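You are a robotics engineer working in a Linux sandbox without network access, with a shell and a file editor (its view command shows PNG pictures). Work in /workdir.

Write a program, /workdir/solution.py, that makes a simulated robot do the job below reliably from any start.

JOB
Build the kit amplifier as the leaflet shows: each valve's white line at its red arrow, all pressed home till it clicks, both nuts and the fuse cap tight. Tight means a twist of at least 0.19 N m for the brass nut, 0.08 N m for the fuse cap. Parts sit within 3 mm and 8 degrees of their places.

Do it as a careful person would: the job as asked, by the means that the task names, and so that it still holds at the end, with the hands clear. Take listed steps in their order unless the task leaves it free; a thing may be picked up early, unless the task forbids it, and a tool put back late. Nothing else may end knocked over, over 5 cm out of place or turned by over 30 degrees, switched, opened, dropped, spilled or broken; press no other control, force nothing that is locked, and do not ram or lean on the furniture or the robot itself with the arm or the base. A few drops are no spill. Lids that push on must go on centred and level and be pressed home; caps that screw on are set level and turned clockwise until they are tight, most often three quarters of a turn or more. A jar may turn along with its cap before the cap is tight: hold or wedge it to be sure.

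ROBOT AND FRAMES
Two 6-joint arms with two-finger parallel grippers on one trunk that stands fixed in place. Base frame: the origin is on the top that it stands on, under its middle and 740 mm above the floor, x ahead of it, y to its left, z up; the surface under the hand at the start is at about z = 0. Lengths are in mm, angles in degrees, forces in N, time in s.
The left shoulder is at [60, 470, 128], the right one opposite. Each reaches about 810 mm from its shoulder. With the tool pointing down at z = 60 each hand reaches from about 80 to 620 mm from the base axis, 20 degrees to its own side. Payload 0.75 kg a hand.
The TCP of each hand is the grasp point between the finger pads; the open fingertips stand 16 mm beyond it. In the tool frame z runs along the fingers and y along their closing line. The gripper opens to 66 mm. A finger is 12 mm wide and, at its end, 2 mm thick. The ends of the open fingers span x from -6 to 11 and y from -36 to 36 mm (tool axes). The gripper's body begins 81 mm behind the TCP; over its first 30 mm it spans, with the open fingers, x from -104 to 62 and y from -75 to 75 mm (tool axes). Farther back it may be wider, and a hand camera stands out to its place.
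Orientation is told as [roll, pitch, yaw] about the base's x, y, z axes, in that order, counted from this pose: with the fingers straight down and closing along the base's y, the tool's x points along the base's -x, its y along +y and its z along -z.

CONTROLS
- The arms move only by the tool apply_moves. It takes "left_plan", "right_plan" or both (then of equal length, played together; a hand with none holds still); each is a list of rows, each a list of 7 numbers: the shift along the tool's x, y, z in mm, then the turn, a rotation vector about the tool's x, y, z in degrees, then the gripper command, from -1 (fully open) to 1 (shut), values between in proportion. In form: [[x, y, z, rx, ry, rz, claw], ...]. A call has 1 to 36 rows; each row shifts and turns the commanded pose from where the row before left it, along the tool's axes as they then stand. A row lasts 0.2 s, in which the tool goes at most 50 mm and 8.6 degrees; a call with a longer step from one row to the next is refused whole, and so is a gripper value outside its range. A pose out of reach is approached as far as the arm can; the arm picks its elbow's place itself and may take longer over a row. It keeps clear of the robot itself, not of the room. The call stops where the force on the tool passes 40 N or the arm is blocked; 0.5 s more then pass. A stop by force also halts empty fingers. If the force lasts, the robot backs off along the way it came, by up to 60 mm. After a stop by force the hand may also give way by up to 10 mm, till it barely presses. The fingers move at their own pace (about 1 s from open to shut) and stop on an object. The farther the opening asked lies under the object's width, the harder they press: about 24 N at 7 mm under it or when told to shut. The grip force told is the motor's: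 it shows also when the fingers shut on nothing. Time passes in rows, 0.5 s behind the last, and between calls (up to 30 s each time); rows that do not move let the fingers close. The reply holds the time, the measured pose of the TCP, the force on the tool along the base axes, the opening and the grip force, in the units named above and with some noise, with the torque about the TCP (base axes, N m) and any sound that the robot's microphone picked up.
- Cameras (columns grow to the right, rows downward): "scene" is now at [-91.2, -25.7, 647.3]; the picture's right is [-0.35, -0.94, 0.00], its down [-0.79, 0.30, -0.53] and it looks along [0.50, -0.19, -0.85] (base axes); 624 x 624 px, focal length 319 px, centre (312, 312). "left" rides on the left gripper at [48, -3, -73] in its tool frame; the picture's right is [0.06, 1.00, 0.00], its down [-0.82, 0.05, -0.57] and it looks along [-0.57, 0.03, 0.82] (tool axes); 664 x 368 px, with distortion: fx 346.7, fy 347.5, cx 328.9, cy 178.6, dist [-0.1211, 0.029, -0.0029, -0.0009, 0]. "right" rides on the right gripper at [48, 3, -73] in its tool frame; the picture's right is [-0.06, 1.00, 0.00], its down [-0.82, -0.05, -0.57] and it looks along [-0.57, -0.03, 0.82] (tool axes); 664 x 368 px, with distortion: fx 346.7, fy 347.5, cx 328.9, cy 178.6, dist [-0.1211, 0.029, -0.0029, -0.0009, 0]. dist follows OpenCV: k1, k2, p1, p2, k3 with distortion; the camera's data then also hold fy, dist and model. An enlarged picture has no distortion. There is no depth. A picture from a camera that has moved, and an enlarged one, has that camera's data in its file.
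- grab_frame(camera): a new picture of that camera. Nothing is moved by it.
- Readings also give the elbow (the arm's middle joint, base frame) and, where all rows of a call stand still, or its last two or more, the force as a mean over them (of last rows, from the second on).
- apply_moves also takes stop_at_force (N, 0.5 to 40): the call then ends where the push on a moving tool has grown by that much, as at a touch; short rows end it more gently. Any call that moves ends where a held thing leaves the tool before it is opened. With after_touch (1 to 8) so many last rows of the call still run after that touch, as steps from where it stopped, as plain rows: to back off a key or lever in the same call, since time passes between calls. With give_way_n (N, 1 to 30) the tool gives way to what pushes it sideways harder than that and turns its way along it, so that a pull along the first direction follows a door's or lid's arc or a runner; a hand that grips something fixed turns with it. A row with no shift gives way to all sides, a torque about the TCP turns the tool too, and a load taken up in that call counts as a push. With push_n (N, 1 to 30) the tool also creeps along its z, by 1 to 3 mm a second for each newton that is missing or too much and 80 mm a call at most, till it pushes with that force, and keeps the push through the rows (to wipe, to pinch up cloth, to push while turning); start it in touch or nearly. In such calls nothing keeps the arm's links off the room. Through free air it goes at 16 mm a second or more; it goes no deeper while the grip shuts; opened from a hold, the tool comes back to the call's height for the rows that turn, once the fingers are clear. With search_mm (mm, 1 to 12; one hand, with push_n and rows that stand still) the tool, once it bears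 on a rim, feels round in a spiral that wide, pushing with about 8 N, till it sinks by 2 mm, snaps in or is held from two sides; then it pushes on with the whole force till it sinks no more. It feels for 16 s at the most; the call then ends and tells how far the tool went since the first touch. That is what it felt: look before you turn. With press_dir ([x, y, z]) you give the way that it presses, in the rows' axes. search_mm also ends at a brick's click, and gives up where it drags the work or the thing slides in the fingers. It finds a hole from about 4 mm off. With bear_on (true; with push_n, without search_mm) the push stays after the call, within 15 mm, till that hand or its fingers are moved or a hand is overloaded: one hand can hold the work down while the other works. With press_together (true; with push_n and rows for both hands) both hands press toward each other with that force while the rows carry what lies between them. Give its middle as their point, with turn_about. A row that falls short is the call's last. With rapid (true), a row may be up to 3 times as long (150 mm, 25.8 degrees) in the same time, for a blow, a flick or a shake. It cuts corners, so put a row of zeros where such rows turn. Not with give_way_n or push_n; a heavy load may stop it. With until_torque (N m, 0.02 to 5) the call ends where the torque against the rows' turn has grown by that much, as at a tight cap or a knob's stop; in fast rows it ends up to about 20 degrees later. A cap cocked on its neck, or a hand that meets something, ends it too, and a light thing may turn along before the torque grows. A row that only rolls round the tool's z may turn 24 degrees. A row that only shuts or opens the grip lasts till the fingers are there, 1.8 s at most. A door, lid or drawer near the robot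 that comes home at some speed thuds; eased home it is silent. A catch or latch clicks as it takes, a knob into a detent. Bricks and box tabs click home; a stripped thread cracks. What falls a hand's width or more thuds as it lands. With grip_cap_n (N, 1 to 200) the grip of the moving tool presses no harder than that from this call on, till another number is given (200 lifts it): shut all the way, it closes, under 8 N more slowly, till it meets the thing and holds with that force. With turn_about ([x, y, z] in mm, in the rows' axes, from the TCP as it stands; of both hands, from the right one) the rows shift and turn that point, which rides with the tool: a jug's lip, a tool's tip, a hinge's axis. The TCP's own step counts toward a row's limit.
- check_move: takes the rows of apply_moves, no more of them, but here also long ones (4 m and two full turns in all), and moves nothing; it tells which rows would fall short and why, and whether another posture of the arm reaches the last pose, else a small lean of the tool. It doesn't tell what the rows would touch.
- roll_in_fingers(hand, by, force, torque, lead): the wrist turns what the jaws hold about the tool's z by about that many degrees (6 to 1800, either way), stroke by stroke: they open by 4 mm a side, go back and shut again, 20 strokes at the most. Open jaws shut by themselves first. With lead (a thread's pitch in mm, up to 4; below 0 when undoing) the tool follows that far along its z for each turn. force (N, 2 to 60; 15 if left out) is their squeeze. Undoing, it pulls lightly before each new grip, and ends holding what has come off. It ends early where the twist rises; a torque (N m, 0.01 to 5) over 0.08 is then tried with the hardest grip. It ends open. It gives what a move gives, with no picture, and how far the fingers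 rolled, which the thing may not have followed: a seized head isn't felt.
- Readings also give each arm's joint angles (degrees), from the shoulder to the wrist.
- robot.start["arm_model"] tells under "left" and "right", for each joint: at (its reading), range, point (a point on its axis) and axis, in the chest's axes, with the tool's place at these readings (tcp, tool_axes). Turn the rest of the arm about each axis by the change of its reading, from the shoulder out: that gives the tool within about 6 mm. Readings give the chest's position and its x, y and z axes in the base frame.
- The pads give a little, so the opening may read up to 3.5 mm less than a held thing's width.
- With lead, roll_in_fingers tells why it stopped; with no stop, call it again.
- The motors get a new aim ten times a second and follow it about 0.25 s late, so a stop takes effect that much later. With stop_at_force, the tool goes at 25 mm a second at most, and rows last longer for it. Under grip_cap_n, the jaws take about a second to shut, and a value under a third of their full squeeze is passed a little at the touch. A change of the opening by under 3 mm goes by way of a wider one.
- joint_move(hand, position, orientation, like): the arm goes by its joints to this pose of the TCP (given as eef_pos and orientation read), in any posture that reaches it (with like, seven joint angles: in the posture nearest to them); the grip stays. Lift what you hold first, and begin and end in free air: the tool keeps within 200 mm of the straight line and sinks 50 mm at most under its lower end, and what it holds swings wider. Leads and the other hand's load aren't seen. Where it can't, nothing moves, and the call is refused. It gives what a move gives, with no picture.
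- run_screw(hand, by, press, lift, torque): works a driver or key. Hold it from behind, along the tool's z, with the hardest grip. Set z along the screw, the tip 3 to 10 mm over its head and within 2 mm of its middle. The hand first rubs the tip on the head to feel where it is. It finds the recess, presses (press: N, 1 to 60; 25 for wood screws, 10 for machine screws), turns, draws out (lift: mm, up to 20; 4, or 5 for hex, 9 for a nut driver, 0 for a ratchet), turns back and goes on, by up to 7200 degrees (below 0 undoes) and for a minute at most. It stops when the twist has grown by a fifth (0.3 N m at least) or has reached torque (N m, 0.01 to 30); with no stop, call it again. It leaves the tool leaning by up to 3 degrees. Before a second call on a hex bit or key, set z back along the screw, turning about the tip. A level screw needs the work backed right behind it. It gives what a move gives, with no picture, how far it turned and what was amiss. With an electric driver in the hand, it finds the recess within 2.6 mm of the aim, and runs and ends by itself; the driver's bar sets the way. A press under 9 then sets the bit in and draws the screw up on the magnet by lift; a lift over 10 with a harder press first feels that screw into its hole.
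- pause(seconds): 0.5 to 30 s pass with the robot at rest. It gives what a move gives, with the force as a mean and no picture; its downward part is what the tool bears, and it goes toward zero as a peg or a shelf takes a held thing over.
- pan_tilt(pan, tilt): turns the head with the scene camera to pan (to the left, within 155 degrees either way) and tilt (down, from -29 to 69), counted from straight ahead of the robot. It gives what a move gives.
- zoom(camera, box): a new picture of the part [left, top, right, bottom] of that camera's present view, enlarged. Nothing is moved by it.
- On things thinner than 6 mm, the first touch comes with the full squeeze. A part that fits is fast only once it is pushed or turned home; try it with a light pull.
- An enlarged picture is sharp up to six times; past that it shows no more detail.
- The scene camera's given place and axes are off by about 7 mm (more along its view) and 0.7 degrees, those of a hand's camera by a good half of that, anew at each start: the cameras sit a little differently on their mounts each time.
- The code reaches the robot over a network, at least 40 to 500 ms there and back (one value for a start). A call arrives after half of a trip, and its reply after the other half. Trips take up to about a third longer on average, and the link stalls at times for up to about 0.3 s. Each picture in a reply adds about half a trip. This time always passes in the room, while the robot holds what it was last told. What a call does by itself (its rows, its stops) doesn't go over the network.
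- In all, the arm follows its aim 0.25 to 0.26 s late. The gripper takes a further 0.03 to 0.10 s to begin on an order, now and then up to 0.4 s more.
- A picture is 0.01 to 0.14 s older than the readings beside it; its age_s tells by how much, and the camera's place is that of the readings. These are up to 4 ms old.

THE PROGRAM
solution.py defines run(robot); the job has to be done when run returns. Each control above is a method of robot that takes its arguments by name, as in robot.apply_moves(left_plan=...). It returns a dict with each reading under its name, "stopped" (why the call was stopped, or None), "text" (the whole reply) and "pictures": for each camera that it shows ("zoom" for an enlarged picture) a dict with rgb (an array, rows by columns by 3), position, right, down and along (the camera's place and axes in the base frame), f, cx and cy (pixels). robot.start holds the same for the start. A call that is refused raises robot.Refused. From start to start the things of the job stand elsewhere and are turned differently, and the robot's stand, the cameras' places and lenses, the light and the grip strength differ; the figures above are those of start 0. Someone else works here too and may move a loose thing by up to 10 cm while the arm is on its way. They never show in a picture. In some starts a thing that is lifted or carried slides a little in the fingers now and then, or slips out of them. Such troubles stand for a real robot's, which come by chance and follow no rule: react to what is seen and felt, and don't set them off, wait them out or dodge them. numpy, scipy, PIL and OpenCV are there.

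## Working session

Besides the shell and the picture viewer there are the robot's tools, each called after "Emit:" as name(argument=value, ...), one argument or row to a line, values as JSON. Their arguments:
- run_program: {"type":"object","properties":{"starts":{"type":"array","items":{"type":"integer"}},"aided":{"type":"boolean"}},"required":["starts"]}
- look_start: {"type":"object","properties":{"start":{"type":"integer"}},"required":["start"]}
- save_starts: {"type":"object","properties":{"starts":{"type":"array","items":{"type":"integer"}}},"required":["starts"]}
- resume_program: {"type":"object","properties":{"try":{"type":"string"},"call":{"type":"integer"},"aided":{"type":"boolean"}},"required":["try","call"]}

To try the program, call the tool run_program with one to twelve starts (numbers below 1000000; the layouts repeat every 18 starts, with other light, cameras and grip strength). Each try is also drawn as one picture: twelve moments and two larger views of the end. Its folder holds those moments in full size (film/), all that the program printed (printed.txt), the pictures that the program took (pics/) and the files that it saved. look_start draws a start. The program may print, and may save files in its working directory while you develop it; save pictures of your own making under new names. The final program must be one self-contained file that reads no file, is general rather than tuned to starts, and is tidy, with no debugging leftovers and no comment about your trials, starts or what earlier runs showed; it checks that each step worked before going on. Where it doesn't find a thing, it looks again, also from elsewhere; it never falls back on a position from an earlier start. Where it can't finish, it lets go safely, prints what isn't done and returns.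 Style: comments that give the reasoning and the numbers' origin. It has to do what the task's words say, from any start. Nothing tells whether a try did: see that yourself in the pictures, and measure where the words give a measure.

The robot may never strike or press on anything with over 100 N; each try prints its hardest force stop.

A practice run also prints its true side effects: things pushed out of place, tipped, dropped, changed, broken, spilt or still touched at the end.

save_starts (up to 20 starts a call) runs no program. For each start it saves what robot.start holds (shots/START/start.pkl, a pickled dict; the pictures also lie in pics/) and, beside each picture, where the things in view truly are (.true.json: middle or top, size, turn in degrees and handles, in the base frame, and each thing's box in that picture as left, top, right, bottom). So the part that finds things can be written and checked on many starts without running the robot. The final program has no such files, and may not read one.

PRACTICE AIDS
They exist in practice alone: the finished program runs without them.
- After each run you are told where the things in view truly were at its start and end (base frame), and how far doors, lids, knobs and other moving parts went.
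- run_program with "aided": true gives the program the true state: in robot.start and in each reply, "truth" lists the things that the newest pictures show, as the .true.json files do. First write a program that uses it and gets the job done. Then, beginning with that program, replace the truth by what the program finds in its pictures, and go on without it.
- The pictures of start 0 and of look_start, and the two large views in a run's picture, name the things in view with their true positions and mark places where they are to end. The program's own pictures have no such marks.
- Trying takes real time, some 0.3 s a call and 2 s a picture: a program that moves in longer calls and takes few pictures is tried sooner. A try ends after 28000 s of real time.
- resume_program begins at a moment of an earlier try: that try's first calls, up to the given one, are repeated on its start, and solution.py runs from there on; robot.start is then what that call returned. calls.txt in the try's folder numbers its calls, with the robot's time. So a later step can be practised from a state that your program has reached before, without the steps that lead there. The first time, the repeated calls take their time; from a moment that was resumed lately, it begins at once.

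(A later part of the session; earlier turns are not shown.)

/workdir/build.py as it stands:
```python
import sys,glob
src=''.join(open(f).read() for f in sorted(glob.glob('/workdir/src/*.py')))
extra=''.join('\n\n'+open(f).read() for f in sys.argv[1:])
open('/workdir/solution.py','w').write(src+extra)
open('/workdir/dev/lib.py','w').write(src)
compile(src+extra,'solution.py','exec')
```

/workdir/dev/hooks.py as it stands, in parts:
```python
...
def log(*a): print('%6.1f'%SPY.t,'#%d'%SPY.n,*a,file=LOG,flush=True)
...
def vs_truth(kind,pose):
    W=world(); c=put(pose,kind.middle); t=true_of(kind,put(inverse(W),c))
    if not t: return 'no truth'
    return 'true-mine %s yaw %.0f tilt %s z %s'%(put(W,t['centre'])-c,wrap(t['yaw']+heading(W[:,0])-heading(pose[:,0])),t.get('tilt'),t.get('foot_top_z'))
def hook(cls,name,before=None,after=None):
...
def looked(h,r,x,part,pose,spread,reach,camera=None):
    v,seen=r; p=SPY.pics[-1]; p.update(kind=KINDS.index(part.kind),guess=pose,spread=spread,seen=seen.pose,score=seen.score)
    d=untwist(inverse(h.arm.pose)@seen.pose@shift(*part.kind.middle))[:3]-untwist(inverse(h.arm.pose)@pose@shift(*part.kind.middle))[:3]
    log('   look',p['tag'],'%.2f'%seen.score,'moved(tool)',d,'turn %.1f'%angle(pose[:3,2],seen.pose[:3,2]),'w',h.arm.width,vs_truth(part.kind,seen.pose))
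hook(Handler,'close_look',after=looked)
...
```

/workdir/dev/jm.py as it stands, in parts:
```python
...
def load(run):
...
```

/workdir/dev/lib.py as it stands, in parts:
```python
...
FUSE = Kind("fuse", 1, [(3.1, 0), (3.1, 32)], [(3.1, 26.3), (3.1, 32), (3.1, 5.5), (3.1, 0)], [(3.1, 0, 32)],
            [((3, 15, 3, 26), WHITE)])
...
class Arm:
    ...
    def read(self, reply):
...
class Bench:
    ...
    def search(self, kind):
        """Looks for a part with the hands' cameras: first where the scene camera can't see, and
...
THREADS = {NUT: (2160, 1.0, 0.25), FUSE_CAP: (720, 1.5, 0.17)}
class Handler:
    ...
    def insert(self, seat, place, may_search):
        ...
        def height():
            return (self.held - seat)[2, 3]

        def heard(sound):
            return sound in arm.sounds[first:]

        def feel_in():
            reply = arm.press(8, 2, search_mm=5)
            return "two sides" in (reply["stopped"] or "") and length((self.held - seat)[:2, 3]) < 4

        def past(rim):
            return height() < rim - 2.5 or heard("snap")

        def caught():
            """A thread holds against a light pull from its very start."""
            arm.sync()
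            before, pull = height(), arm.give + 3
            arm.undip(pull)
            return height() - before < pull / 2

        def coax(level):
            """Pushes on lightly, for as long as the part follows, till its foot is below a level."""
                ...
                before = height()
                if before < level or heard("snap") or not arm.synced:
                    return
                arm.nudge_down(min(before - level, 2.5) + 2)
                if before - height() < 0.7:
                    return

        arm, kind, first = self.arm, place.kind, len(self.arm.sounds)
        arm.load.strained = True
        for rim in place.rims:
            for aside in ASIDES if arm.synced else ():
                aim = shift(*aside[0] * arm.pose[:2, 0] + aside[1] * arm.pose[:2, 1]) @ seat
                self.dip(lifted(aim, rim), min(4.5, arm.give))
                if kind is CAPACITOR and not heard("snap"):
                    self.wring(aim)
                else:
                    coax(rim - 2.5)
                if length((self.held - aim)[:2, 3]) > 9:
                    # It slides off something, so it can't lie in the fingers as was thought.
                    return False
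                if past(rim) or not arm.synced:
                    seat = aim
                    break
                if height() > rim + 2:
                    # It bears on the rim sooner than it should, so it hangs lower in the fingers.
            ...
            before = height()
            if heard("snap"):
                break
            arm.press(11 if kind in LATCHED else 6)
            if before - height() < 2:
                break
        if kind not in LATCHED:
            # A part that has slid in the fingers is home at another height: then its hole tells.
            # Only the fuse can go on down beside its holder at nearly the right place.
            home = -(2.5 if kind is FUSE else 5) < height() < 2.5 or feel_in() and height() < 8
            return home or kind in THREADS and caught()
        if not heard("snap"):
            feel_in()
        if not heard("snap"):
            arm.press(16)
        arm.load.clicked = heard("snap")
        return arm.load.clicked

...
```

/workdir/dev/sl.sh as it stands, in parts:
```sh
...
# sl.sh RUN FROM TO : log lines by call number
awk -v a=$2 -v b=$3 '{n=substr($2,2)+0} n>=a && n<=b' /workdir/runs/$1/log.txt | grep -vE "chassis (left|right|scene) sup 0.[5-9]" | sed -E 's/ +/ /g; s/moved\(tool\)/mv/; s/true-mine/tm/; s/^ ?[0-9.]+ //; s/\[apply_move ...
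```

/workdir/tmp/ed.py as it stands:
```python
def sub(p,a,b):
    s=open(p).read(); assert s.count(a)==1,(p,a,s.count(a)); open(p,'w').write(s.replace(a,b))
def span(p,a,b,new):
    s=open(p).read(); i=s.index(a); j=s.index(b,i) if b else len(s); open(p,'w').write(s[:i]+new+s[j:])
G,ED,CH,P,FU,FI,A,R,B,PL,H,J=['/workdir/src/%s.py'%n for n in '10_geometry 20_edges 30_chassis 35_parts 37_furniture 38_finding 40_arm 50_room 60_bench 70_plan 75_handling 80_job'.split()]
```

```bash
cd /workdir; for r in 1020 1021 140 1022 1023; do grep -E "stroke|TIGHTEN|heard" runs/034_start$r/log.txt | sed -E 's/ +/ /g' | cut -c1-210; done; sed -n '/PICK fuse /,/PICK fuse cap/p' runs/034_start1020/log.txt | grep -vE "chassis (left|right|scene) sup 0.[5-9]" | sed -E 's/ +/ /g; s/moved\(tool\)/mv/; s/true-mine/tm/; s/^ ?[0-9.]+ //' | cut -c1-140 | head -120
```

```text
 526.5 #263 TIGHTEN fuse cap right span 280 open 39.0 tilt 0
 564.1 #285 stroke from 0 gone 277 aim 0.98 w 21.0->20.9 g 23.6 drift [-0.6 -0.1 -1.2] 8 6 9 10 9 11 10 9 11 4 11 9 6 15
 616.4 #328 stroke from 277 gone 270 aim 0.98 w 20.9->20.7 g 23.7 drift [-0.7 0.4 -1.3] 13 14 9 11 11 11 12 11 14 12 10 12 10 10 7 11 6 7 11 6 6 5 6 12 9 4 10 7 9 12 6 15 7 13 12 9
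 660.5 #364 stroke from 547 gone 225 aim 0.98 w 20.5->20.2 g 22.8 drift [-3.3 2.1 -0.8] 10 9 9 16 15 12 10 8 8 11 12 10 16 12 10 8 8 15 8 12 9 13 11 13 21 26 34 27 23 23
 682.6 #378 stroke from 772 gone 37 aim 0.98 w 20.6->19.7 g 22.8 drift [ 4. -2.1 -0.8] 15 17 23 33 21
 702.0 #392 stroke from 810 gone 52 aim 0.98 w 20.8->20.6 g 23.1 drift [ 4.2 -2.3 -0.7] 20 17 12 28 26 25 24
 165.2 #95 TIGHTEN fuse cap right span 280 open 39.0 tilt 0
 193.3 #114 stroke from 0 gone 277 aim 1.01 w 20.1->20.1 g 33.4 drift [-0.7 0.9 -1.3] 7 14 10 11 14 6 15 10 14 10 10 11 11 10
 241.8 #156 stroke from 277 gone 270 aim 1.01 w 20.0->20.2 g 33.0 drift [-0.9 0.6 -1. ] 5 6 12 12 12 12 13 9 13 18 10 9 13 16 13 10 12 7 10 9 12 13 9 11 8 10 12 8 7 10 11 10 7 10 10 8
 281.2 #189 stroke from 547 gone 195 aim 1.01 w 20.7->20.3 g 33.4 drift [-3.5 1.8 -1.1] 8 10 7 10 13 10 15 12 8 8 16 12 17 11 12 9 10 12 10 17 24 20 20 51 44 40
 297.5 #200 stroke from 742 gone 37 aim 1.01 w 20.6->20.0 g 33.3 drift [ 2.3 -4.4 -0.6] 22 41 38 29 35
 313.1 #212 stroke from 780 gone 45 aim 1.01 w 20.7->19.8 g 32.7 drift [ 1.8 -4.7 -1. ] 19 37 41 35 35 29
 132.7 #92 TIGHTEN fuse cap right span 280 open 39.0 tilt 0
 160.4 #114 stroke from 0 gone 277 aim 0.99 w 20.4->20.4 g 22.4 drift [-1.1 1.4 -1.4] 6 12 12 11 6 15 14 11 6 7 11 6 7 8
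 204.0 #159 stroke from 277 gone 270 aim 0.99 w 20.9->20.9 g 21.6 drift [-0.2 -0.2 -1. ] 12 11 10 14 11 14 11 14 8 11 11 6 7 12 11 11 9 12 11 7 13 12 12 12 12 9 10 8 0 5 6 12 14 13 10 11
 242.1 #197 stroke from 547 gone 210 aim 0.99 w 21.0->20.7 g 22.0 drift [-3.6 2.5 -1. ] 9 11 12 9 11 8 12 12 9 14 8 13 14 11 11 1 13 6 8 10 8 14 14 21 21 27 30 16
 258.5 #210 stroke from 757 gone 37 aim 0.99 w 20.8->21.0 g 22.0 drift [ 1.2 -4.9 -0.6] 19 28 33 26 27
 274.2 #224 stroke from 795 gone 45 aim 0.99 w 21.1->20.8 g 21.7 drift [ 0.6 -4.8 -0.5] 13 21 31 34 23 24
 150.8 #91 TIGHTEN fuse cap right span 280 open 39.0 tilt 0
 179.7 #110 stroke from 0 gone 277 aim 0.25 w 20.7->20.7 g 22.1 drift [-0.5 0.2 -1.2] 8 10 5 8 7 6 9 7 9 9 10 9
 203.0 #125 stroke from 277 gone 270 aim 0.25 w 20.5->20.3 g 22.9 drift [-0.8 1.5 -1.3] 10 11 9 9 10 8 8 9 7
 238.4 #155 stroke from 547 gone 180 aim 0.25 w 20.4->20.4 g 23.0 drift [-1.8 0.1 -0.8] 6 3 13 11 7 12 7 11 9 7 11 13 12 16 9 7 11 12 9 14 12 18 26 38
 159.2 #93 TIGHTEN fuse cap right span 280 open 39.0 tilt 0
 184.0 #111 stroke from 0 gone 277 aim 0.23 w 20.6->20.5 g 33.4 drift [-0.9 1.1 -1.3] 9 6 7 4 6 12 10 7 8 5 5 6
 208.2 #128 stroke from 277 gone 270 aim 0.23 w 20.4->20.3 g 32.6 drift [-1.2 1.1 -1. ] 12 7 7 6 6 1 10 6 4
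 240.5 #158 stroke from 547 gone 180 aim 0.23 w 20.1->20.6 g 33.2 drift [-3.9 0.1 -0.9] 7 10 9 11 14 9 5 9 6 6 6 7 6 9 6 7 8 6 13 15 22 20 44 22
 252.5 #166 stroke from 727 gone 15 aim 0.23 w 21.2->20.3 g 33.1 drift [ 0.6 -0.2 -0.2] 15 27
#39 PICK fuse right at [ 310.7 -471.8 20. ] lean 0 tilt 0 open 24.0 score 0.63
#41 look locate 0.60 mv [-0.7 -0.2 0. ] turn 0.0 w 24.6 tm [ 0.2 -0.1 0. ] yaw -90 tilt 0 z [4.0, 36.0]
#46 MOUNT fuse [115. -68.]
#54 dip(6) -2.3 miss [-0.3 -0.6] [-0.1 -0.3 11.7 -0.4 0.1 -0.3] F [0.6, -0.9, 3.1] [0.12, -0.02, 0.05] w 5.5 
#55 nudge 2.2 [-0.7 -0.5 11.7 -0.3 -0.2 -0.3] F [-0.5, -2.9, 6.6] [-0.15, -0.03, 0.07] w 5.5 
#60 dip(4) -2.2 miss [ 0.1 -0.3] [ 0.9 -1.4 11.8 0.1 -0.7 -0.1] F [0.1, -2.0, 1.2] [-0.04, 0.0, 0.05] w 5.5 
#61 nudge 2.3 [-0.1 -1.4 11.5 0.2 -0.5 -0.1] F [0.6, -1.3, 7.2] [-0.15, 0.04, 0.08] w 5.5 
#62 lower -2 [-1.7 -4.3 5.6 -0.4 0.7 -0.1] F [-0.4, 0.4, 12.6] [-0.26, 0.13, 0.02] w 4.8 
#63 press 6 [-2.4 -4.2 5.5 -0.2 0.9 -0. ] F [-0.29, 0.1, 8.29] [-0.15, 0.13, 0.05] w 4.8 unsynced
#64 [apply_moves] the right tool went since the first touch: [-6.0, 2.3, -5.3] | stopped in row 2 (right hand): it sank and bears again, or 
#64 press 8 {'search_mm': 5} [ -2.7 -10.7 0.2 -0.4 0.5 0.1] F [0.3, -0.58, 10.27] [0.08, -0.05, 0.02] w 4.8 unsynced
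#64 inserted False [] tool lean 1
#65 lower 24 F [-0.7, -5.0, -1.5] [0.06, -0.04, 0.11] w 4.8 unsynced
#69 dip(2) -6.4 miss [ 0.2 -0. ] [ 1.1 0.1 7.6 0.2 -0.7 -0. ] F [0.8, 2.2, -1.4] [-0.01, -0.07, -0.04] w 4.8 
#70 lower -2 [-0.6 -1.3 -1.2 -0.1 0.2 0. ] F [-0.8, 4.1, 3.1] [-0.15, 0.04, 0.0] w 4.8 
#71 press 6 [-2.3 -3.4 -3.1 -0.3 1.1 0.2] F [-0.65, 3.34, 6.84] [-0.15, 0.01, 0.05] w 4.8 unsynced
#72 [apply_moves] the right tool went since the first touch: [-8.9, 1.1, -8.6] | stopped in row 2 (right hand): it sank and bears again, or 
#72 press 8 {'search_mm': 5} [ -0.7 -11.7 -11.8 0.1 0.9 -0.6] F [0.17, 0.65, 10.23] [-0.07, -0.03, -0.01] w 4.9 unsynced
#72 inserted False [] tool lean 1
#73 lower 24 F [-0.9, -1.4, -2.2] [-0.03, -0.04, 0.04] w 4.9 unsynced
#79 dip(4) -5.2 miss [0.4 0.5] [ 0.9 0.6 8.8 0.1 -0.9 -0.1] F [0.1, -3.5, -1.4] [0.07, -0.08, 0.02] w 4.9 
#80 lower -2 [-1.6 0.8 -2.6 0.1 0.2 -0.1] F [1.2, 2.6, -0.6] [-0.04, 0.03, 0.07] w 4.9 
#81 press 6 [-4.2 0.6 -6.5 -0.1 1.2 -0.1] F [0.83, 0.9, 7.36] [-0.24, 0.14, 0.06] w 4.9 unsynced
#82 press 6 [-4.2 0.5 -6.4 -0.1 1.2 -0.1] F [0.69, -0.75, 8.71] [-0.17, 0.1, 0.02] w 4.6 unsynced
#83 [apply_moves] the right tool went since the first touch: [-19.0, 3.0, -17.9] | stopped in row 2 (right hand): it sank and bears again, o
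#83 press 8 {'search_mm': 5} [ -1.3 -17.8 -24.6 0.5 1.5 -0. ] F [0.96, -1.24, 9.61] [0.13, -0.02, -0.02] w 4.6 unsynced
#83 inserted False [] tool lean 2
#84 lower 24 F [-0.8, 0.6, -0.3] [-0.07, -0.06, 0.0] w 4.6 unsynced
#85 TROUBLE the fuse does not go home ['mount', 'deliver', 'advance', 'noisy', 'build']
#85 RECOVER
#86 SET DOWN [ 15. -185. 0.]
#89 dip(2) -3.4 miss [-0.5 1.7] F [1.1, 0.4, -0.1] [-0.06, 0.05, 0.04] w 4.6 
#91 SURVEY
#102 missing [] racks 3 leaflets 2 fallen ['rectifier valve', 'power valve', 'fuse'] min score 0.57
#102 TROUBLE no way is found to take it to its place ['deliver', 'advance', 'noisy', 'build', 'run']
#102 RECOVER
#102 SURVEY
#112 missing [] racks 3 leaflets 2 fallen ['rectifier valve', 'power valve', 'fuse'] min score 0.57
#112 TROUBLE no way is found to take it to its place ['deliver', 'advance', 'noisy', 'build', 'run']
#112 RECOVER
#112 SURVEY
#122 missing [] racks 3 leaflets 2 fallen ['rectifier valve', 'power valve', 'fuse'] min score 0.57
#122 PICK fuse right at [ 15.1 -170.3 3.9] lean 93 tilt 60 open 24.0 score 0.73
#125 look locate 0.56 mv [-3.9 2.7 -1.4] turn 0.3 w 23.6 tm [-2.9 3.6 -0.5] yaw -91 tilt 90 z [0.0, 7.0]
#131 nudge 2.0 F [1.1, -0.1, 0.7] [-0.02, 0.09, 0.0] w 23.6 
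#132 TROUBLE the fingers do not hold the fuse ['feel_hold', 'pick', 'deliver', 'advance', 'noisy']
#132 RECOVER
#134 SURVEY
#146 missing [] racks 3 leaflets 2 fallen ['rectifier valve', 'power valve', 'fuse'] min score 0.57
#146 PICK fuse right at [ 18.4 -170.9 3.8] lean 92 tilt 60 open 24.0 score 0.74
#149 look locate 0.55 mv [-3.8 1.5 -2. ] turn 0.2 w 24.1 tm [-1.1 4.2 -0.8] yaw 91 tilt 90 z [-1.0, 8.0]
#155 nudge 2.0 F [1.0, 0.4, -1.2] [-0.06, 0.09, 0.02] w 24.1 
#156 TROUBLE the fingers do not hold the fuse ['feel_hold', 'pick', 'deliver', 'advance', 'noisy']
#156 RECOVER
#158 SURVEY
#170 missing [] racks 3 leaflets 2 fallen ['rectifier valve', 'power valve', 'fuse'] min score 0.57
#170 PICK fuse right at [ 17.9 -170.6 4.5] lean 95 tilt 60 open 24.0 score 0.74
#173 look locate 0.50 mv [-4. 1.5 -2.6] turn 0.3 w 23.9 tm [-1.4 4.3 -1.6] yaw 90 tilt 90 z [-1.0, 8.0]
#174 PICK fuse right at [ 20. -176.1 3.8] lean 88 tilt 90 open 24.0 score 0.74
#176 look locate 0.62 mv [-1.6 1.2 0.6] turn 0.4 w 23.9 tm [-1.9 3.1 -0.2] yaw 88 tilt 90 z [-1.0, 8.0]
#180 nudge 2.0 F [1.2, 0.2, 0.4] [0.0, 0.03, -0.02] w 23.9 
#182 SET DOWN [ 563. -501.1 5.2]
#186 dip(2) 0.8 miss [ 0.5 -0.8] F [-3.2, 1.3, 2.1] [-0.09, -0.11, 0.02] w 4.6 
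#188 PICK fuse right at [ 558. -516.9 5.2] lean 90 tilt 60 open 24.0 score 0.74
#190 look locate 0.68 mv [-1.4 -0.2 0.1] turn 0.1 w 23.7 tm [-1.4 0.8 -1.3] yaw -89 tilt 90 z [-1.0, 8.0]
#195 nudge 2.0 F [-3.5, 1.2, 1.7] [-0.03, -0.11, -0.02] w 23.1 
#197 SET DOWN [ 15. -215. 0.]
#201 dip(2) -1.0 miss [-0.9 0.2] F [2.6, -0.5, 1.3] [0.03, 0.13, 0.11] w 4.7 
#203 PICK fuse right at [ 14.7 -215.6 16. ] lean 0 tilt 0 open 24.0 score 0.74
#205 look locate 0.66 mv [-0. 5.3 0. ] turn 0.0 w 23.9 tm [-1.3 2.4 0. ] yaw 40 tilt 180 z [0.0, 32.0]
#211 MOUNT fuse [115. -68.]
#218 dip(5) -3.7 miss [ 0.4 -0. ] [ 0.7 -0.1 10.3 -0.3 0.1 0.3] F [-0.5, 3.1, -0.6] [-0.04, -0.05, -0.06] w 5.0 
#219 lower -2 [ 0.7 0.7 0.5 0.3 -0. 0.1] F [0.0, -0.4, 2.9] [0.02, 0.02, 0.08] w 5.4 
#220 press 6 [0.5 2. 0.2 0.8 0.1 0.1] F [-0.04, -1.14, 8.59] [-0.01, -0.06, 0.0] w 5.4 unsynced
#220 inserted True [] tool lean 1
#225 look confirm 0.59 mv [-0.1 -0.2 -0. ] turn 0.2 w 24.5 tm [-0.9 0. -0. ] yaw -159 tilt 180 z [54.0, 86.0]
#225 mounted tm [-0.7 0.1 -0. ] yaw -159 tilt 180 z [54.0, 86.0] likeness 0.55
#227 permits True r 131 z 33 lean 25
#228 [check_move] right hand would fall short: row 10 (row 10: the arm would meet the robot's body; short by 11.0 mm and 0.0 degrees; anothe
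#228 permits False r 131 z 33 lean 25
#229 [check_move] right hand would fall short: row 10 (row 10: the arm would meet the robot's body; short by 12.0 mm and 0.0 degrees; anothe
#229 permits False r 130 z 33 lean 25
#230 [check_move] right hand would fall short: row 10 (row 10: the arm would meet the robot's body; short by 14.0 mm and 0.0 degrees; anothe
#230 permits False r 128 z 35 lean 25
#231 [check_move] right hand would fall short: row 10 (row 10: the arm would meet the robot's body; short by 4.0 mm and 0.0 degrees; another
#231 permits False r 131 z 33 lean 25
#232 [check_move] right hand would fall short: row 10 (row 10: the arm would meet the robot's body; short by 15.0 mm and 0.0 degrees; anothe
#232 permits False r 127 z 31 lean 25
#233 permits True r 130 z 23 lean 25
#234 [check_move] right hand would fall short: row 10 (row 10: the arm would meet the robot's body; short by 18.0 mm and 0.0 degrees; anothe
#234 permits False r 128 z 35 lean 25
#235 permits True r 131 z 23 lean 25
#236 permits True r 131 z 23 lean 25
#236 PICK fuse cap right at [ 179.9 -444.4 15. ] lean 0 tilt 25 open 30.0 score 0.86
```

```bash
cd /workdir; for f in runs/02[5-9]*/log.txt runs/03*/log.txt; do awk '/MOUNT fuse \[/{p=1;s=""} p&&/ dip\(/{s=s" d"$4} p&&/ nudge /{match($0,/\[[^]]*\]/); split(substr($0,RSTART+1,RLENGTH-2),a," "); s=s" n"a[3]-14} p&&/ press 6/{match($0,/\[[^]]*\]/); split(substr($0,RSTART+1,RLENGTH-2),a," "); s=s" p"a[3]} p&&/ press 8/{s=s" SEARCH"} p&&/inserted/{s=s" "substr($4,1,1)} p&&/(look confirm|TROUBLE)/{print s; p=0}' $f; done | tr '\n' '|'; echo; echo; for f in runs/02[5-9]*/log.txt runs/03*/log.txt; do awk '/MOUNT transformer/{p=1;s=""} p&&/ dip\(/{s=s" d"$4} p&&/ nudge /{match($0,/\[[^]]*\]/); split(substr($0,RSTART+1,RLENGTH-2),a," "); s=s" n"a[3]-58} p&&/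 press 6/{match($0,/\[[^]]*\]/); split(substr($0,RSTART+1,RLENGTH-2),a," "); s=s" p"a[3]} p&&/ press 8/{s=s" SEARCH"} p&&/inserted/{s=s" "substr($4,1,1)} p&&/(look confirm|TROUBLE)/{print s; p=0}' $f; done | tr '\n' '|'
```

```text
 d0.9 n0.9 d0.9 n0.5 d0.8 n0.8 d-3.1 p0.6 T| d-2.9 p0.1 T| d-3.7 p0.2 T| d-3.2 p-0.2 T| d-0.8 n-1 d-4.9 p-1.2 T| d-0.1 n-0.1 d-3.8 p-0.3 T| d0.9 n0.9 d-3.4 p0.5 T| d-4.8 p0.9 T| d-4.0 p0.8 T| d-5.0 p0.9 T| d-1.9 n-6.8 p-1.5 T| d0.6 n0.6 d-4.6 p0.6 T| d-6.3 p-0.3 T| d0.3 n0.3 d-3.3 p0.3 T| d-1.8 n-9.3 p-0.8 T| d-3.6 p-2.6 SEARCH F d-4.1 p-3.9 SEARCH F d-5.7 p-1.6 T| d-1.9 n-8.6 p1.1 T| d-0.4 n-0.5 d-0.8 n-0.9 d-0.5 n-7.7 p-1.1 T| d-2.1 n-2.1 d-2.1 n-2.1 d-2.2 n-2.2 d-2.0 n-2.1 d-2.1 n-2.1 d-2.2 n-2.2 d-3.2 p-2.1 T| d-1.8 n-9 p-0.9 T| d-0.8 n-0.8 d-0.9 n-0.8 d-2.6 p-1. T| d-2.2 n-7.2 p-1.3 T| d-4.2 p-0.4 T| d-0.9 n-3.7 p-0.9 T| d-4.5 p-0.6 T| d-3.6 p-2.3 T| d1.1 n1.1 d-4.2 p1. T| d-4.0 p-0.8 T| d-4.2 p0.1 T| d-6.0 p-0.1 T| d0.1 n0.2 d-4.0 p-0.2 T| d-4.2 p1. T| d-6.4 p0.2 T| d-3.4 p0. T| d0.5 n0.2 d-4.6 p0.3 T| d-3.4 p-1.2 T| d-3.7 p1.1 T| d1.1 n1.1 d-2.4 n-3.9 p1. T| d-1.5 n-1.5 d-2.8 p-1.9 T| d-1.2 n-4 p0.1 T| d-5.5 p0.3 T| d-3.9 p-0.9 T| d-1.9 n-5 p-0.7 T| d-4.9 p-0.7 T| d-2.3 n-2.3 d-2.2 n-2.5 p5.5 SEARCH F d-6.4 p-3.1 SEARCH F d-5.2 p-6.5 p-6.4 SEARCH F| d-3.7 p0.2 T| d-0.7 n-0.7 d-2.2 n-7.2 p-0.7 T| d-4.3 p-0.3 T| d-3.1 p0.4 T| d-4.6 p-0.8 T|

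 d-4.0 p0.6 T| d-4.2 p0.5 T| d-3.1 p1.8 T| d-3.6 p-1.1 T| d-5.9 p1.1 T| d-4.2 p0.4 T| d-1.2 n-7.8 p1.3 T| d-7.4 p0.9 T| d-4.0 p1. T| d-0.8 n-1.4 d-1.1 n-1.7 d0.3 n0.3 d-0.9 n-2.8 p0.7 T| d-6.2 p1.4 T| d-5.0 p1.2 T| d0.8 n-0.7 n-5.6 p0.4 T| d-7.5 p0.2 T| d-6.1 p0.4 T| d-5.0 p0.7 T| d-5.5 p1. T| d-4.2 p2.4 T|| d-2.3 n-7.7 p34.5 SEARCH F d-4.1 p32.6 SEARCH F d-5.1 p32.6 SEARCH F| d-8.0 p30.2 SEARCH F d-6.4 p30.1 SEARCH F d-5.3 p30.1 SEARCH F| d-2.8 p30.5 SEARCH F d-3.1 p27.2 SEARCH F d-1.0 n-6.1 p38.6 SEARCH F| d-2.3 n-7.5 p29.8 SEARCH F d-6.8 p28.9 SEARCH F d-6.3 p28. SEARCH F|| d-5.6 p29.6 SEARCH F d-7.0 p28.8 SEARCH F d-6.8 p28. SEARCH F| d-6.7 p31.9 SEARCH F d-6.9 p29. SEARCH F d-8.0 p28.6 SEARCH F| d1.4 n1.3 d-5.8 p1.2 T| d-6.2 p-0.8 T|| d-1.9 n-7.5 p1.8 T| d-0.8 n-8.7 p-15.7 p-15.7 SEARCH F| d1.0 n0.9 d1.2 n1.1 d-6.0 p0.1 T| d-3.2 p4.1 SEARCH F d-5.4 p5.4 SEARCH F d-6.6 p3.1 SEARCH F| d1.8 n1.8 d-4.3 p1.5 T| d0.3 n-8.2 p0.9 T| d-5.1 p1.8 T| d-3.8 p-0.5 T| d-5.2 p0.7 T| d-0.2 n-7.5 p1.2 T| d-3.8 p1.2 T| d-2.4 n-7 p1.7 T| d-3.1 p1.3 T| d-3.0 p0.7 T| d-1.2 n-2.5 p0.1 T| d1.0 n-1.4 n-2.7 p12.4 SEARCH F d8.1 n8.3 d1.5 n1.3 d1.5 n1.5 d0.3 n0.3 d0.5 n0.4 d-0.3 n-0.3 d1.7 n1.2 d1.2 SEARCH p-1.5 T| d-5.4 p0. T| d-0.8 n-9 p-0.2 T| d-1.3 n-7.3 p1. T| d-6.2 p-1. T| d-5.8 p1.4 T| d-2.8 p0.9 T| d-3.8 p0.1 T| d-2.2 n-3 p0.1 T| d-4.9 p1.4 T| d-3.5 p1.3 T| d-5.2 p-1.4 T| d-4.1 p1.3 T| d0.0 n-7.6 p1. T| d-5.1 p0.4 T| d-5.5 p1.2 T| d-3.6 p1.3 T| d-8.0 p0.4 T| d-3.4 p0.8 T| d-3.7 p1.6 T| d-5.0 p4.1 SEARCH F d-5.9 p0.8 T| d-1.3 n-2.5 p1.2 T| d-6.6 p0.8 T| d-0.1 n-7.3 p1.1 T| d-1.2 n-8.9 p0.2 T| d-3.2 p1.1 T| d-1.3 n-5.7 p1.3 T| d0.5 n0.7 d1.8 n0.4 n-3.6 p0.6 T| d-0.1 n-9.1 p1.1 T| d-3.3 p0.4 T| d-3.9 p0.7 T| d-5.7 p0.9 T| d-2.9 p0.9 T| d-5.2 p0.8 T| d-3.1 p1.5 T| d-3.1 p0.5 T| d-7.2 p0.8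 T| d-7.3 p1.1 T| d-4.0 p0.6 T| d-5.6 p0.8 T| d-3.4 p0.8 T| d-1.0 n-2.3 n-4.3 p1.1 T|
```

```bash
cd /workdir/tmp; cat > e164.py <<'E'
from ed import *
sub(H,'''            return height() < rim - 2.5 or heard("snap")''','''            return height() < rim - beyond or heard("snap")''')
sub(H,'''coax(rim - 2.5)''','''coax(rim - beyond)''')
sub(H,'''        arm.load.strained = True
''','''        # Heights are known to 2.5 mm, but that of the fuse, which the fingers hide, only to 4 mm. Once
        # it has been pushed askew, it may also go down beside its holder, 4 mm deeper than in it.
        beyond, lowest = 5 if kind is FUSE else 2.5, -2.5 if kind is FUSE and arm.load.strained else -5
        arm.load.strained = True
''')
sub(H,'''            # Only the fuse can go on down beside its holder at nearly the right place.
            home = -(2.5 if kind is FUSE else 5) < height() < 2.5 or feel_in() and height() < 8
            return home or kind in THREADS and caught()
''','''            return lowest < height() < 2.5 or feel_in() and height() < 8 or kind in THREADS and caught()
''')
E
python3 e164.py; cd ..; for r in 033_start1015; do grep -n "TROUBLE" runs/$r/log.txt | cut -c1-160; done; grep -B6 -A22 "TROUBLE stopped" runs/033_start1015/log.txt | grep -vE "chassis (left|right|scene) sup 0.[5-9]" | sed -E 's/ +/ /g; s/moved\(tool\)/mv/; s/true-mine/tm/; s/^ ?[0-9.]+ //' | cut -c1-150
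```

```text
17:  71.9 #42 TROUBLE the transformer is not where it was seen ['locate', 'pick', 'deliver', 'advance', 'noisy']
51: 175.6 #109 TROUBLE stopped in row 7 (left hand): the held thing left the tool; the commanded pose is now the measured one ['follow', 'line', 'pick', 'delive
#101 look confirm 0.72 mv [-0.1 -0.1 -0.2] turn 0.1 w 66.1 tm [ 0.9 -0.1 -0.3] yaw -179 tilt 0 z [50.0, 94.0]
#101 mounted tm [1. 0. 0.] yaw -179 tilt 0 z [50.0, 94.0] likeness 0.72
#101 PICK brass nut left at [204.9 212.5 6.5] lean 0 tilt 0 open 43.0 score 0.86
#104 look locate 0.72 mv [ 0.9 1.5 -0. ] turn 0.0 w 43.3 tm [ 1.5 -1.1 0.4] yaw 98 tilt 0 z [0.0, 13.0]
#109 [apply_moves] stopped in row 7 (left hand): the held thing left the tool
#109 TROUBLE stopped in row 7 (left hand): the held thing left the tool; the commanded pose is now the measured one ['follow', 'line', 'pick', 'delive
#109 RECOVER
#112 SURVEY
#123 missing [] racks 3 leaflets 2 fallen ['small valve'] min score 0.56
#123 PICK brass nut left at [202.5 213.9 6.5] lean 0 tilt 0 open 43.0 score 0.87
#125 look locate 0.71 mv [ 0.1 1.4 -0. ] turn 0.0 w 43.0 tm [ 1.3 -1.4 0.4] yaw 90 tilt 0 z [0.0, 13.0]
#130 MOUNT brass nut [-113. 58.]
#132 look check_hold 0.66 mv [-0.5 0. -0.4] turn 0.6 w 23.1 tm [ 1. -0.5 -1.5] yaw 90 tilt 0 z [118.0, 131.0]
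#132 hold [-0.3 -0. -0.4 -0.3 -0.5 -0. ] tm [ 1. -0.5 -1.5] yaw 90 tilt 0 z [118.0, 131.0]
#138 dip(5) -3.6 miss [-0.6 0.6] [-0.9 0.3 4.6 -0.6 0.3 -0. ] F [0.6, -0.5, -1.1] [-0.06, 0.01, -0.01] w 23.1 
#139 lower -2 [-1.1 -0.2 1. 0.1 0.1 -0. ] F [1.1, -3.7, 5.5] [0.25, 0.21, 0.01] w 23.1 
#140 press 6 [-1.2 -0.2 1. 0.3 0.1 -0.1] F [1.84, -2.41, 8.33] [0.3, 0.19, 0.0] w 23.1 unsynced
#140 inserted True [] tool lean 1
#145 look confirm 0.72 mv [ 0.1 -0.1 -0.1] turn 0.3 w 42.8 tm [ 1.1 -0.1 0.6] yaw 60 tilt 0 z [100.0, 113.0]
#145 mounted tm [1. 0. 0.7] yaw 60 tilt 0 z [100.0, 113.0] likeness 0.71
#145 TIGHTEN brass nut left span 280 open 43.0 tilt 0
#152 look tighten 0.68 mv [ 0.8 1. -0. ] turn 0.0 w 42.8 tm [2.3 0.1 0.7] yaw 60 tilt 0 z [100.0, 113.0]
#161 stroke from 0 gone 180 aim 0.34 w 23.5->23.1 g 33.3 drift [ 1.5 3.3 -0.6] 8 11 7 8 9 18 16 14 14
#165 look tighten 0.68 mv [ 0.2 -0. -0. ] turn 0.0 w 43.1 tm [2.3 0.3 0.2] yaw -113 tilt 0 z [100.0, 113.0]
#174 stroke from 180 gone 277 aim 0.34 w 23.1->23.2 g 33.1 drift [ 0.3 0.2 -1. ] 13 15 12 7 11 5 9
```

```bash
cd /workdir; cat > tmp/k5.py <<'E'
import glob,re,collections,numpy as np
Z=collections.defaultdict(collections.Counter)
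for f in sorted(glob.glob('/workdir/runs/02[56]_*/log.txt')+glob.glob('/workdir/runs/03[135-9]*/log.txt')):
    L=open(f).read().split('\n'); s=''
    for l in L:
        m=re.search(r'END (.*) true-mine \[(.*?)\] yaw (\S+) tilt (\S+) z (.*)',l)
        if m: Z[m[1]][m[5].replace('.0','')+'t'+m[4]]+=1
        m=re.search(r'MOUNT (\w+ ?\w*)',l)
        if m: s+=' '+{'transformer ':'T','brass nut':'N','capacitor ':'C','rectifier valve':'R','small valve':'v','valve shield':'S','power valve':'P','fuse ':'F','fuse cap':'c','lamp lens':'L','pointer knob':'K'}[m[1]]
        m=re.search(r'PRESS HOME (\w+ ?\w*)',l)
        if m: s+='('+m[1][:2]+')'
        if 'heard: snap' in l: s+='+'
        elif 'heard: pop' in l: s+='-'
        elif 'heard:' in l: s+='?'
    print(f.split('/')[-2][4:],s)
for k,v in Z.items(): print(k,dict(v))
E
python3 tmp/k5.py
```

```text
start126  T T N N C+ C+ R+ v+ v+ S+(sm) S+(sm) P+ P+ F c
start127  T T N N C+ C+ R+ v+ v+ S-(sm)+(va)+(sm)(va)(sm)(sm) S+(sm) P+ P+ F c L+ K+ K+
start133  T T N N C+ C+ R+ v+ v+-(sm)(sm)+ S+(sm)-+ S-(sm)+(va)+(sm)(va)(va)(sm)(sm) P+ P+ F c L+ K+ K+
start135  T T N N C+ C+ R+ v+ v+ S-(sm)+(va)+(sm)(va)(re)(sm)(sm)-+ S-(sm)+(va)+(sm)-+(va)(ca)(sm) P+ P+ F c L+ K+-(va)+(sm)(po) K+
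start137  T T N N C+- C+ C+ R+ v+ v+ S+(sm)-+ S+(sm) P+ P+ F
start139  T T N N C+ C C+- C+ R+ v+ v+ S-(sm)+(va)+(sm)(va)(ca)(sm) S-(sm)+(va)+(sm)(va)(va)(re)(sm)-+(sm) P+ P+ F c L+ K+ K+
start140  T T N N C+ C+ R+ v+ v+ S-(sm)+(va)+(sm)-+(va)-+(ca)(sm) S-+-(sm)+(va)+(sm)(va)(va)(re)(sm)(sm) P+ P+ F c L+ K+ K+
start141  T T N N C+- C+ C+ R+ v+ v+ S-(sm)+(va)+(sm)-+(va)(sm) S-(sm)+(va)+(sm)(va)(sm) P+ P+ F c L+ K+ K+
start142  T T N N C+ C+ R+ v+ v+ S+(sm) S+(sm) P+ P+ F c L+ K+ K+
start143  T T T T T T T T T T
start144  T T N N C+- C+ C+- C+ R+ v+ v+ S-(sm)+(va)-+-+-(sm)+(va)--+(ca)(sm)+ S-(sm)+-+(va)+-+-(sm)+(va)-+(va)-+(ca)(re)(sm)(sm) P+ P+ F c L- L L+(po)+(la) K+ K+
start146  T T T T T T T N N C+ C+ R+ v+ v+ S+(sm) S-+-(sm)+(va)+(sm)-+(va)(va)(sm)-+(sm) P+ P+ F c L+ K+ K+
start147  T T N N C+ C+ R+ v+ v+ S-(sm)+(va)+(sm)(va)(re)(sm)(sm) S+(sm) P+ P+ F c L+ K+ K+
start149  T T N N C+ C+ R+ v+ v+ S S+(sm)-+ S+(sm) P+ P+ F c L+ K+ K+
start152  T T N N C+- C+ C+ R+ v+ v+ S+(sm) S-(sm)+(va)+(sm)-+(va)(sm) P+ P+ F c L+ K+
start155  T T N N C+- C+- C+ C+ R+ v+ v+ S-(sm)+(va)+(sm)-+(va)(sm) S+(sm) P+ P+ F
start156  T T N N C+ C+ R+ v+ v+ S+(sm) S-(sm)+-+(va)+(sm)(va)(va)(sm)(sm)-+ P+ P+ F c L+ K+ K+
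start161  T T N N C+ C+- C+ R+ v+ v+ S+(sm) S-(sm)+(va)+(sm)(va)(sm)-+ P+ P+ F c L+ K+ K+
start137  F c
start174  T T N N C+ C+ R+ v+ v+ S-(sm)+(va)+-(sm)+(va)(ca)(sm)(sm) S+(sm)-+ P+ P+ F c L+ K+ K+
start177  T T N N C+ C+- C+ R+ v+ v+ S-(sm)+(va)+(sm)(va)(sm)-+(sm) S+(sm) P+ P+ F c L+ K+ K+
start182  T T N N C+ C+ R+ v+ v+ S-(sm)+(va)+(sm)(va)(sm)(sm)-+ S-(sm)+(va)+-(sm)+(va)(va)-(sm)(sm)+(va)(sm) P+ P+ F c L+ K+ K+
start183  T T N N C+ C+ R+ v+ v+ S+(sm) S-(sm)+(va)+(sm)(va)(sm) P+ P+ F c L+ K+ K+
start185  T T N N C+ C+ R+ v+ v+ S-(sm)+(va)+(sm)(va)(ca)(re)(sm) S-(sm)+(va)+(sm)(va)(va)(ca)(re)(sm)(sm) P+ P+ F c L(la) K+ K+
start188  T T N N C+- C+ C+ R+ v+ v+ S-(sm)+(va)+(sm)(va)(sm)-+ S-(sm)+(va)+(sm)-+(va)(sm) P+ P+ F c L+ K+ K+
start191  T T N N C+ C+ R+ v+ v+ S+(sm) S+(sm) P+ P+ F c
start1008  T T N N C+ C+- C+ R+ v+ v+ S+(sm) S+(sm) P+ P+ F c L+ K K+ K+
start1009  T T N N C+ C+ R+ v+ v+ S-(sm)+(va)+(sm)-+(va)(ca)(sm) S+(sm) P+ P+ F c L+ K+ K+
start1012  T T N N C+ C+ R+ v+ v+ S+(sm) S-(sm)+-+(va)+(sm)(va)(sm) P+ P+ F c L+ K+ K+
start1014  T T N N C+- C+ C+ R+ v+ v+ S+(sm) S+(sm) P+ P+ F c L+ K+ K+
start1015  T T N N C+ C+ R+ v+ v+ S-+(sm)+-+(va)(sm)(va)(sm) S-(sm)+(va)+(sm)(va)(va)(sm)(sm) P+ P+ F c L+ K+ K+
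start1017  T T N N C+ C+- C+ R+ v+ v+ S+(sm) S+(sm) P+ P+ F c L+ K+-(va)+(sm)(po) K+
start1018  T T N N C+ C+ R+ v+ v+ S+(sm) S+(sm) P+ P+ F c L+ K+ K+
start1019  T T N N C+- C+ C+ R+ v+ v+ S+(sm) S-(sm)+(va)+(sm)-+(va)(sm) P+ P+ F c L+ K+ K+
transformer {'[50, 94]t0': 63, '[50, 94]t180': 1}
brass nut {'[94, 107]t0': 64}
capacitor {'[51, 110]t2': 12, '[51, 109]t0': 22, '[52, 110]t1': 2, '[51, 111]t3': 4, '[51, 111]t4': 2, '[51, 110]t1': 10, '[51, 109]t1': 8, '[51, 111]t2': 2, '[52, 110]t0': 1, '[51, 110]t3': 1}
rectifier valve {'[51, 153]t0': 32}
small valve {'[51, 108]t0': 64}
valve shield {'[50, 98]t0': 63, '[50, 98]t180': 1}
power valve {'[51, 146]t0': 64}
fuse {'[54, 86]t0': 7}
fuse cap {'[60, 90]t0': 28, '[61, 91]t0': 1}
pointer knob {'[53, 72]t0': 44}
```

```bash
cd /workdir; sed -n '/PICK lamp lens/,/PICK pointer/p' runs/031_start185/log.txt | grep -vE "chassis (left|right|scene) sup 0.[5-9]" | sed -E 's/ +/ /g; s/moved\(tool\)/mv/; s/true-mine/tm/; s/^ ?[0-9.]+ //' | cut -c1-150; echo; for f in runs/02[5-9]*/log.txt runs/03*/log.txt; do awk '/MOUNT lamp/{p=1;s=""} p&&/ dip\(/{s=s" d"$4} p&&/ (nudge|lower|press) /{match($0,/\[[^]]*\]/); split(substr($0,RSTART+1,RLENGTH-2),a," "); s=s" "substr($3,1,1) a[3]} p&&/snap$/{s=s"+"} p&&/inserted/{s=s" "substr($4,1,1)} p&&/(look confirm|TROUBLE)/{print s; p=0}' $f; done | tr '\n' '|'
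```

```text
#1185 PICK lamp lens right at [ 243.5 -306.5 8.5] lean 0 tilt 0 open 36.0 score 0.89
#1187 look locate 0.75 mv [ 0.2 0.8 -0. ] turn 0.0 w 36.5 no truth
#1195 MOUNT lamp lens [-115. -68.]
#1197 look check_hold 0.34 mv [-0.1 0.1 0. ] turn 0.2 w 16.8 no truth
#1197 hold [ 2.6 0.1 15.2 -0. -12. -0. ] no truth
#1206 dip(8) -3.8 miss [0.1 0.7] [ 0. 0.3 4.4 0.1 0.1 -0.5] F [-0.5, -1.2, -0.7] [0.04, -0.07, -0.03] w 16.8 
#1207 lower -2 [ 0.1 -1.4 -4.3 -0.1 0.2 0.2] F [0.7, -2.1, -0.8] [-0.03, 0.04, 0.01] w 16.8 
#1208 press 11 [ 2.8 5.8 -8.8 1.9 -0.6 -0. ] F [0.6, 0.53, 7.46] [-0.31, 0.06, -0.04] w 16.8 unsynced
#1209 press 11 [ 2.8 6. -9. 1.9 -0.5 -0. ] F [0.54, 1.09, 13.23] [-0.22, -0.03, 0.0] w 16.8 unsynced
#1210 [apply_moves] the right tool went since the first touch: [-2.5, -5.9, -3.4]
#1210 press 8 {'search_mm': 5} [ -0.4 0.4 -12.4 2.5 -0. 1.1] F [-0.07, 1.09, 10.41] [-0.04, -0.02, -0.02] w 16.7 unsynced
#1211 press 16 [ -0.4 0.9 -12.8 3.4 -0.2 0.9] F [-1.41, 8.3, 15.61] [-0.14, -0.01, -0.07] w 16.7 unsynced
#1211 inserted False ['snap', 'snap', 'snap'] tool lean 9
#1212 lower 18 F [1.7, 4.3, 1.8] [0.03, 0.02, -0.05] w 16.7 unsynced
#1217 look confirm 0.41 mv [ 1.1 -0.4 0.3] turn 0.5 w 35.9 no truth
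#1217 mounted no truth likeness 0.21
#1217 PRESS HOME lamp lens right
#1223 dip(4) -7.3 miss [-0.3 -0.6] F [0.1, 0.3, -2.2] [0.06, 0.05, 0.02] w 0.0 
#1231 dip(7) -4.1 miss [-1. -0.1] F [0.8, -1.4, -1.0] [0.1, 0.05, 0.09] w 0.0 
#1238 dip(6) -7.4 miss [ 0.1 -0.7] F [1.3, 1.8, -0.5] [0.08, 0.05, 0.04] w 0.0 
#1243 dip(4) -7.3 miss [-0.2 -0.3] F [0.7, -0.4, -0.4] [-0.06, 0.07, 0.06] w 0.0 
#1250 dip(6) -7.4 miss [-0.6 -0.8] F [-0.6, 2.8, 1.5] [-0.09, -0.07, -0.07] w 0.0 
#1251 pressed -7.4 ['snap', 'snap', 'snap']
#1251 PICK pointer knob left at [366.2 279. 9.4] lean 0 tilt 12 open 45.0 score 0.88

 d-2.8+ l3.7 T| d-4.7+ l1.4 T| d-3.7+ l3.3 T| d-2.8+ l0.8 T| d-2.4 n3.8+ l2.8 T| d-0.5 n3.9 l3.3+ p1.3 T| d-4.6+ l-0.1 T| d-0.5 n7.7 d-1.7 n5.9 d-1.0 n6.1 n6. d-1.4 n6.1 n6.3 d-1.5 n5.7 l4.2 p4.4 p-6.4 p-6.6 F l-0.9 d-0.5 n7.6 d0.1 n8. d0.3 n8.1 d0.1 n8.2 d0.0 n8.2 d-0.0 n8.1 d0.1 n8.2 d-0.2 p8.1 F l0.2 d-0.3 n7.7 d-0.2 n7.9 d-0.3 n7.9 d-0.2 n7.8 d-0.4 n7.7 d-0.3 n7.8 d-0.2 n8. d-0.1 p7.6 F l-1.2| d-0.7 n5.6 l1.8 p1.7 p1.7 T| d-0.8 n7.3 d-0.5 n7.4 d-1.8 n1. l0.5+ p-0.6 T| d-2.6+ l4.1 T| d1.2 n2.9+ l1.7 T| d-0.9 n3.5+ l-0.3 T| d-0.4+ n0.4 T| d-2.7 l2.6 p2.3 p1.6 T| d1.7 n9.8 d-1.3 n5.7 n4.4+ l2.9 T|| d-2.2 n5.+ l2.5 T|| d-2.7+ l1.3 T| d-4.1+ l0.6 T| d-4.3+ l1.6 T| d-2.4+ n0.6 T| d1.8 n9.9 d1.7 n9.8 d-4.3+ l2.3 T| d-3.8 l-4.3 p-8.8 p-9. p-12.4 p-12.8 F l1.8| d-3.8+ l-0. T| d-2.5+ n3.1 T| d-3.0+ l3.2 T| d-2.4 n1.2 l-0.2+ p-1.4 T| d-3.9+ l1.6 T| d-4.3+ l2.6 T| d-2.5 n1.6+ l0.6 T| d0.2 n8.6 d0.3 n8.7 d0.2 n8.6 d0.6 n8.4 d-4.2+ l1. T| d-3.7+ l1.3 T|
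```

```bash
cd /workdir; python3 build.py; python3 - <<'E'
import pickle
P=pickle.load(open('/workdir/runs/031_start185/pics.pkl','rb'))
print([(p['n'],p['tag']) for p in P if p['n']>1184])
E
RAW=1 SC=0.8 COLS=3 python3 dev/pv.py 031_start185 1187 1197 1198 1216 1217 1219
```

```text
[(1187, 'locate'), (1197, 'check_hold'), (1198, 'sight_chassis'), (1216, 'confirm'), (1217, 'confirm'), (1219, 'sight_chassis'), (1254, 'locate'), (1256, 'locate'), (1266, 'check_hold'), (1273, 'locate'), (1289, 'check_hold'), (1290, 'sight_chassis'), (1297, 'confirm'), (1298, 'confirm'), (1301, 'locate'), (1303, 'locate'), (1311, 'check_hold'), (1312, 'sight_chassis'), (1322, 'confirm'), (1323, 'confirm'), (1325, 'run')]
```

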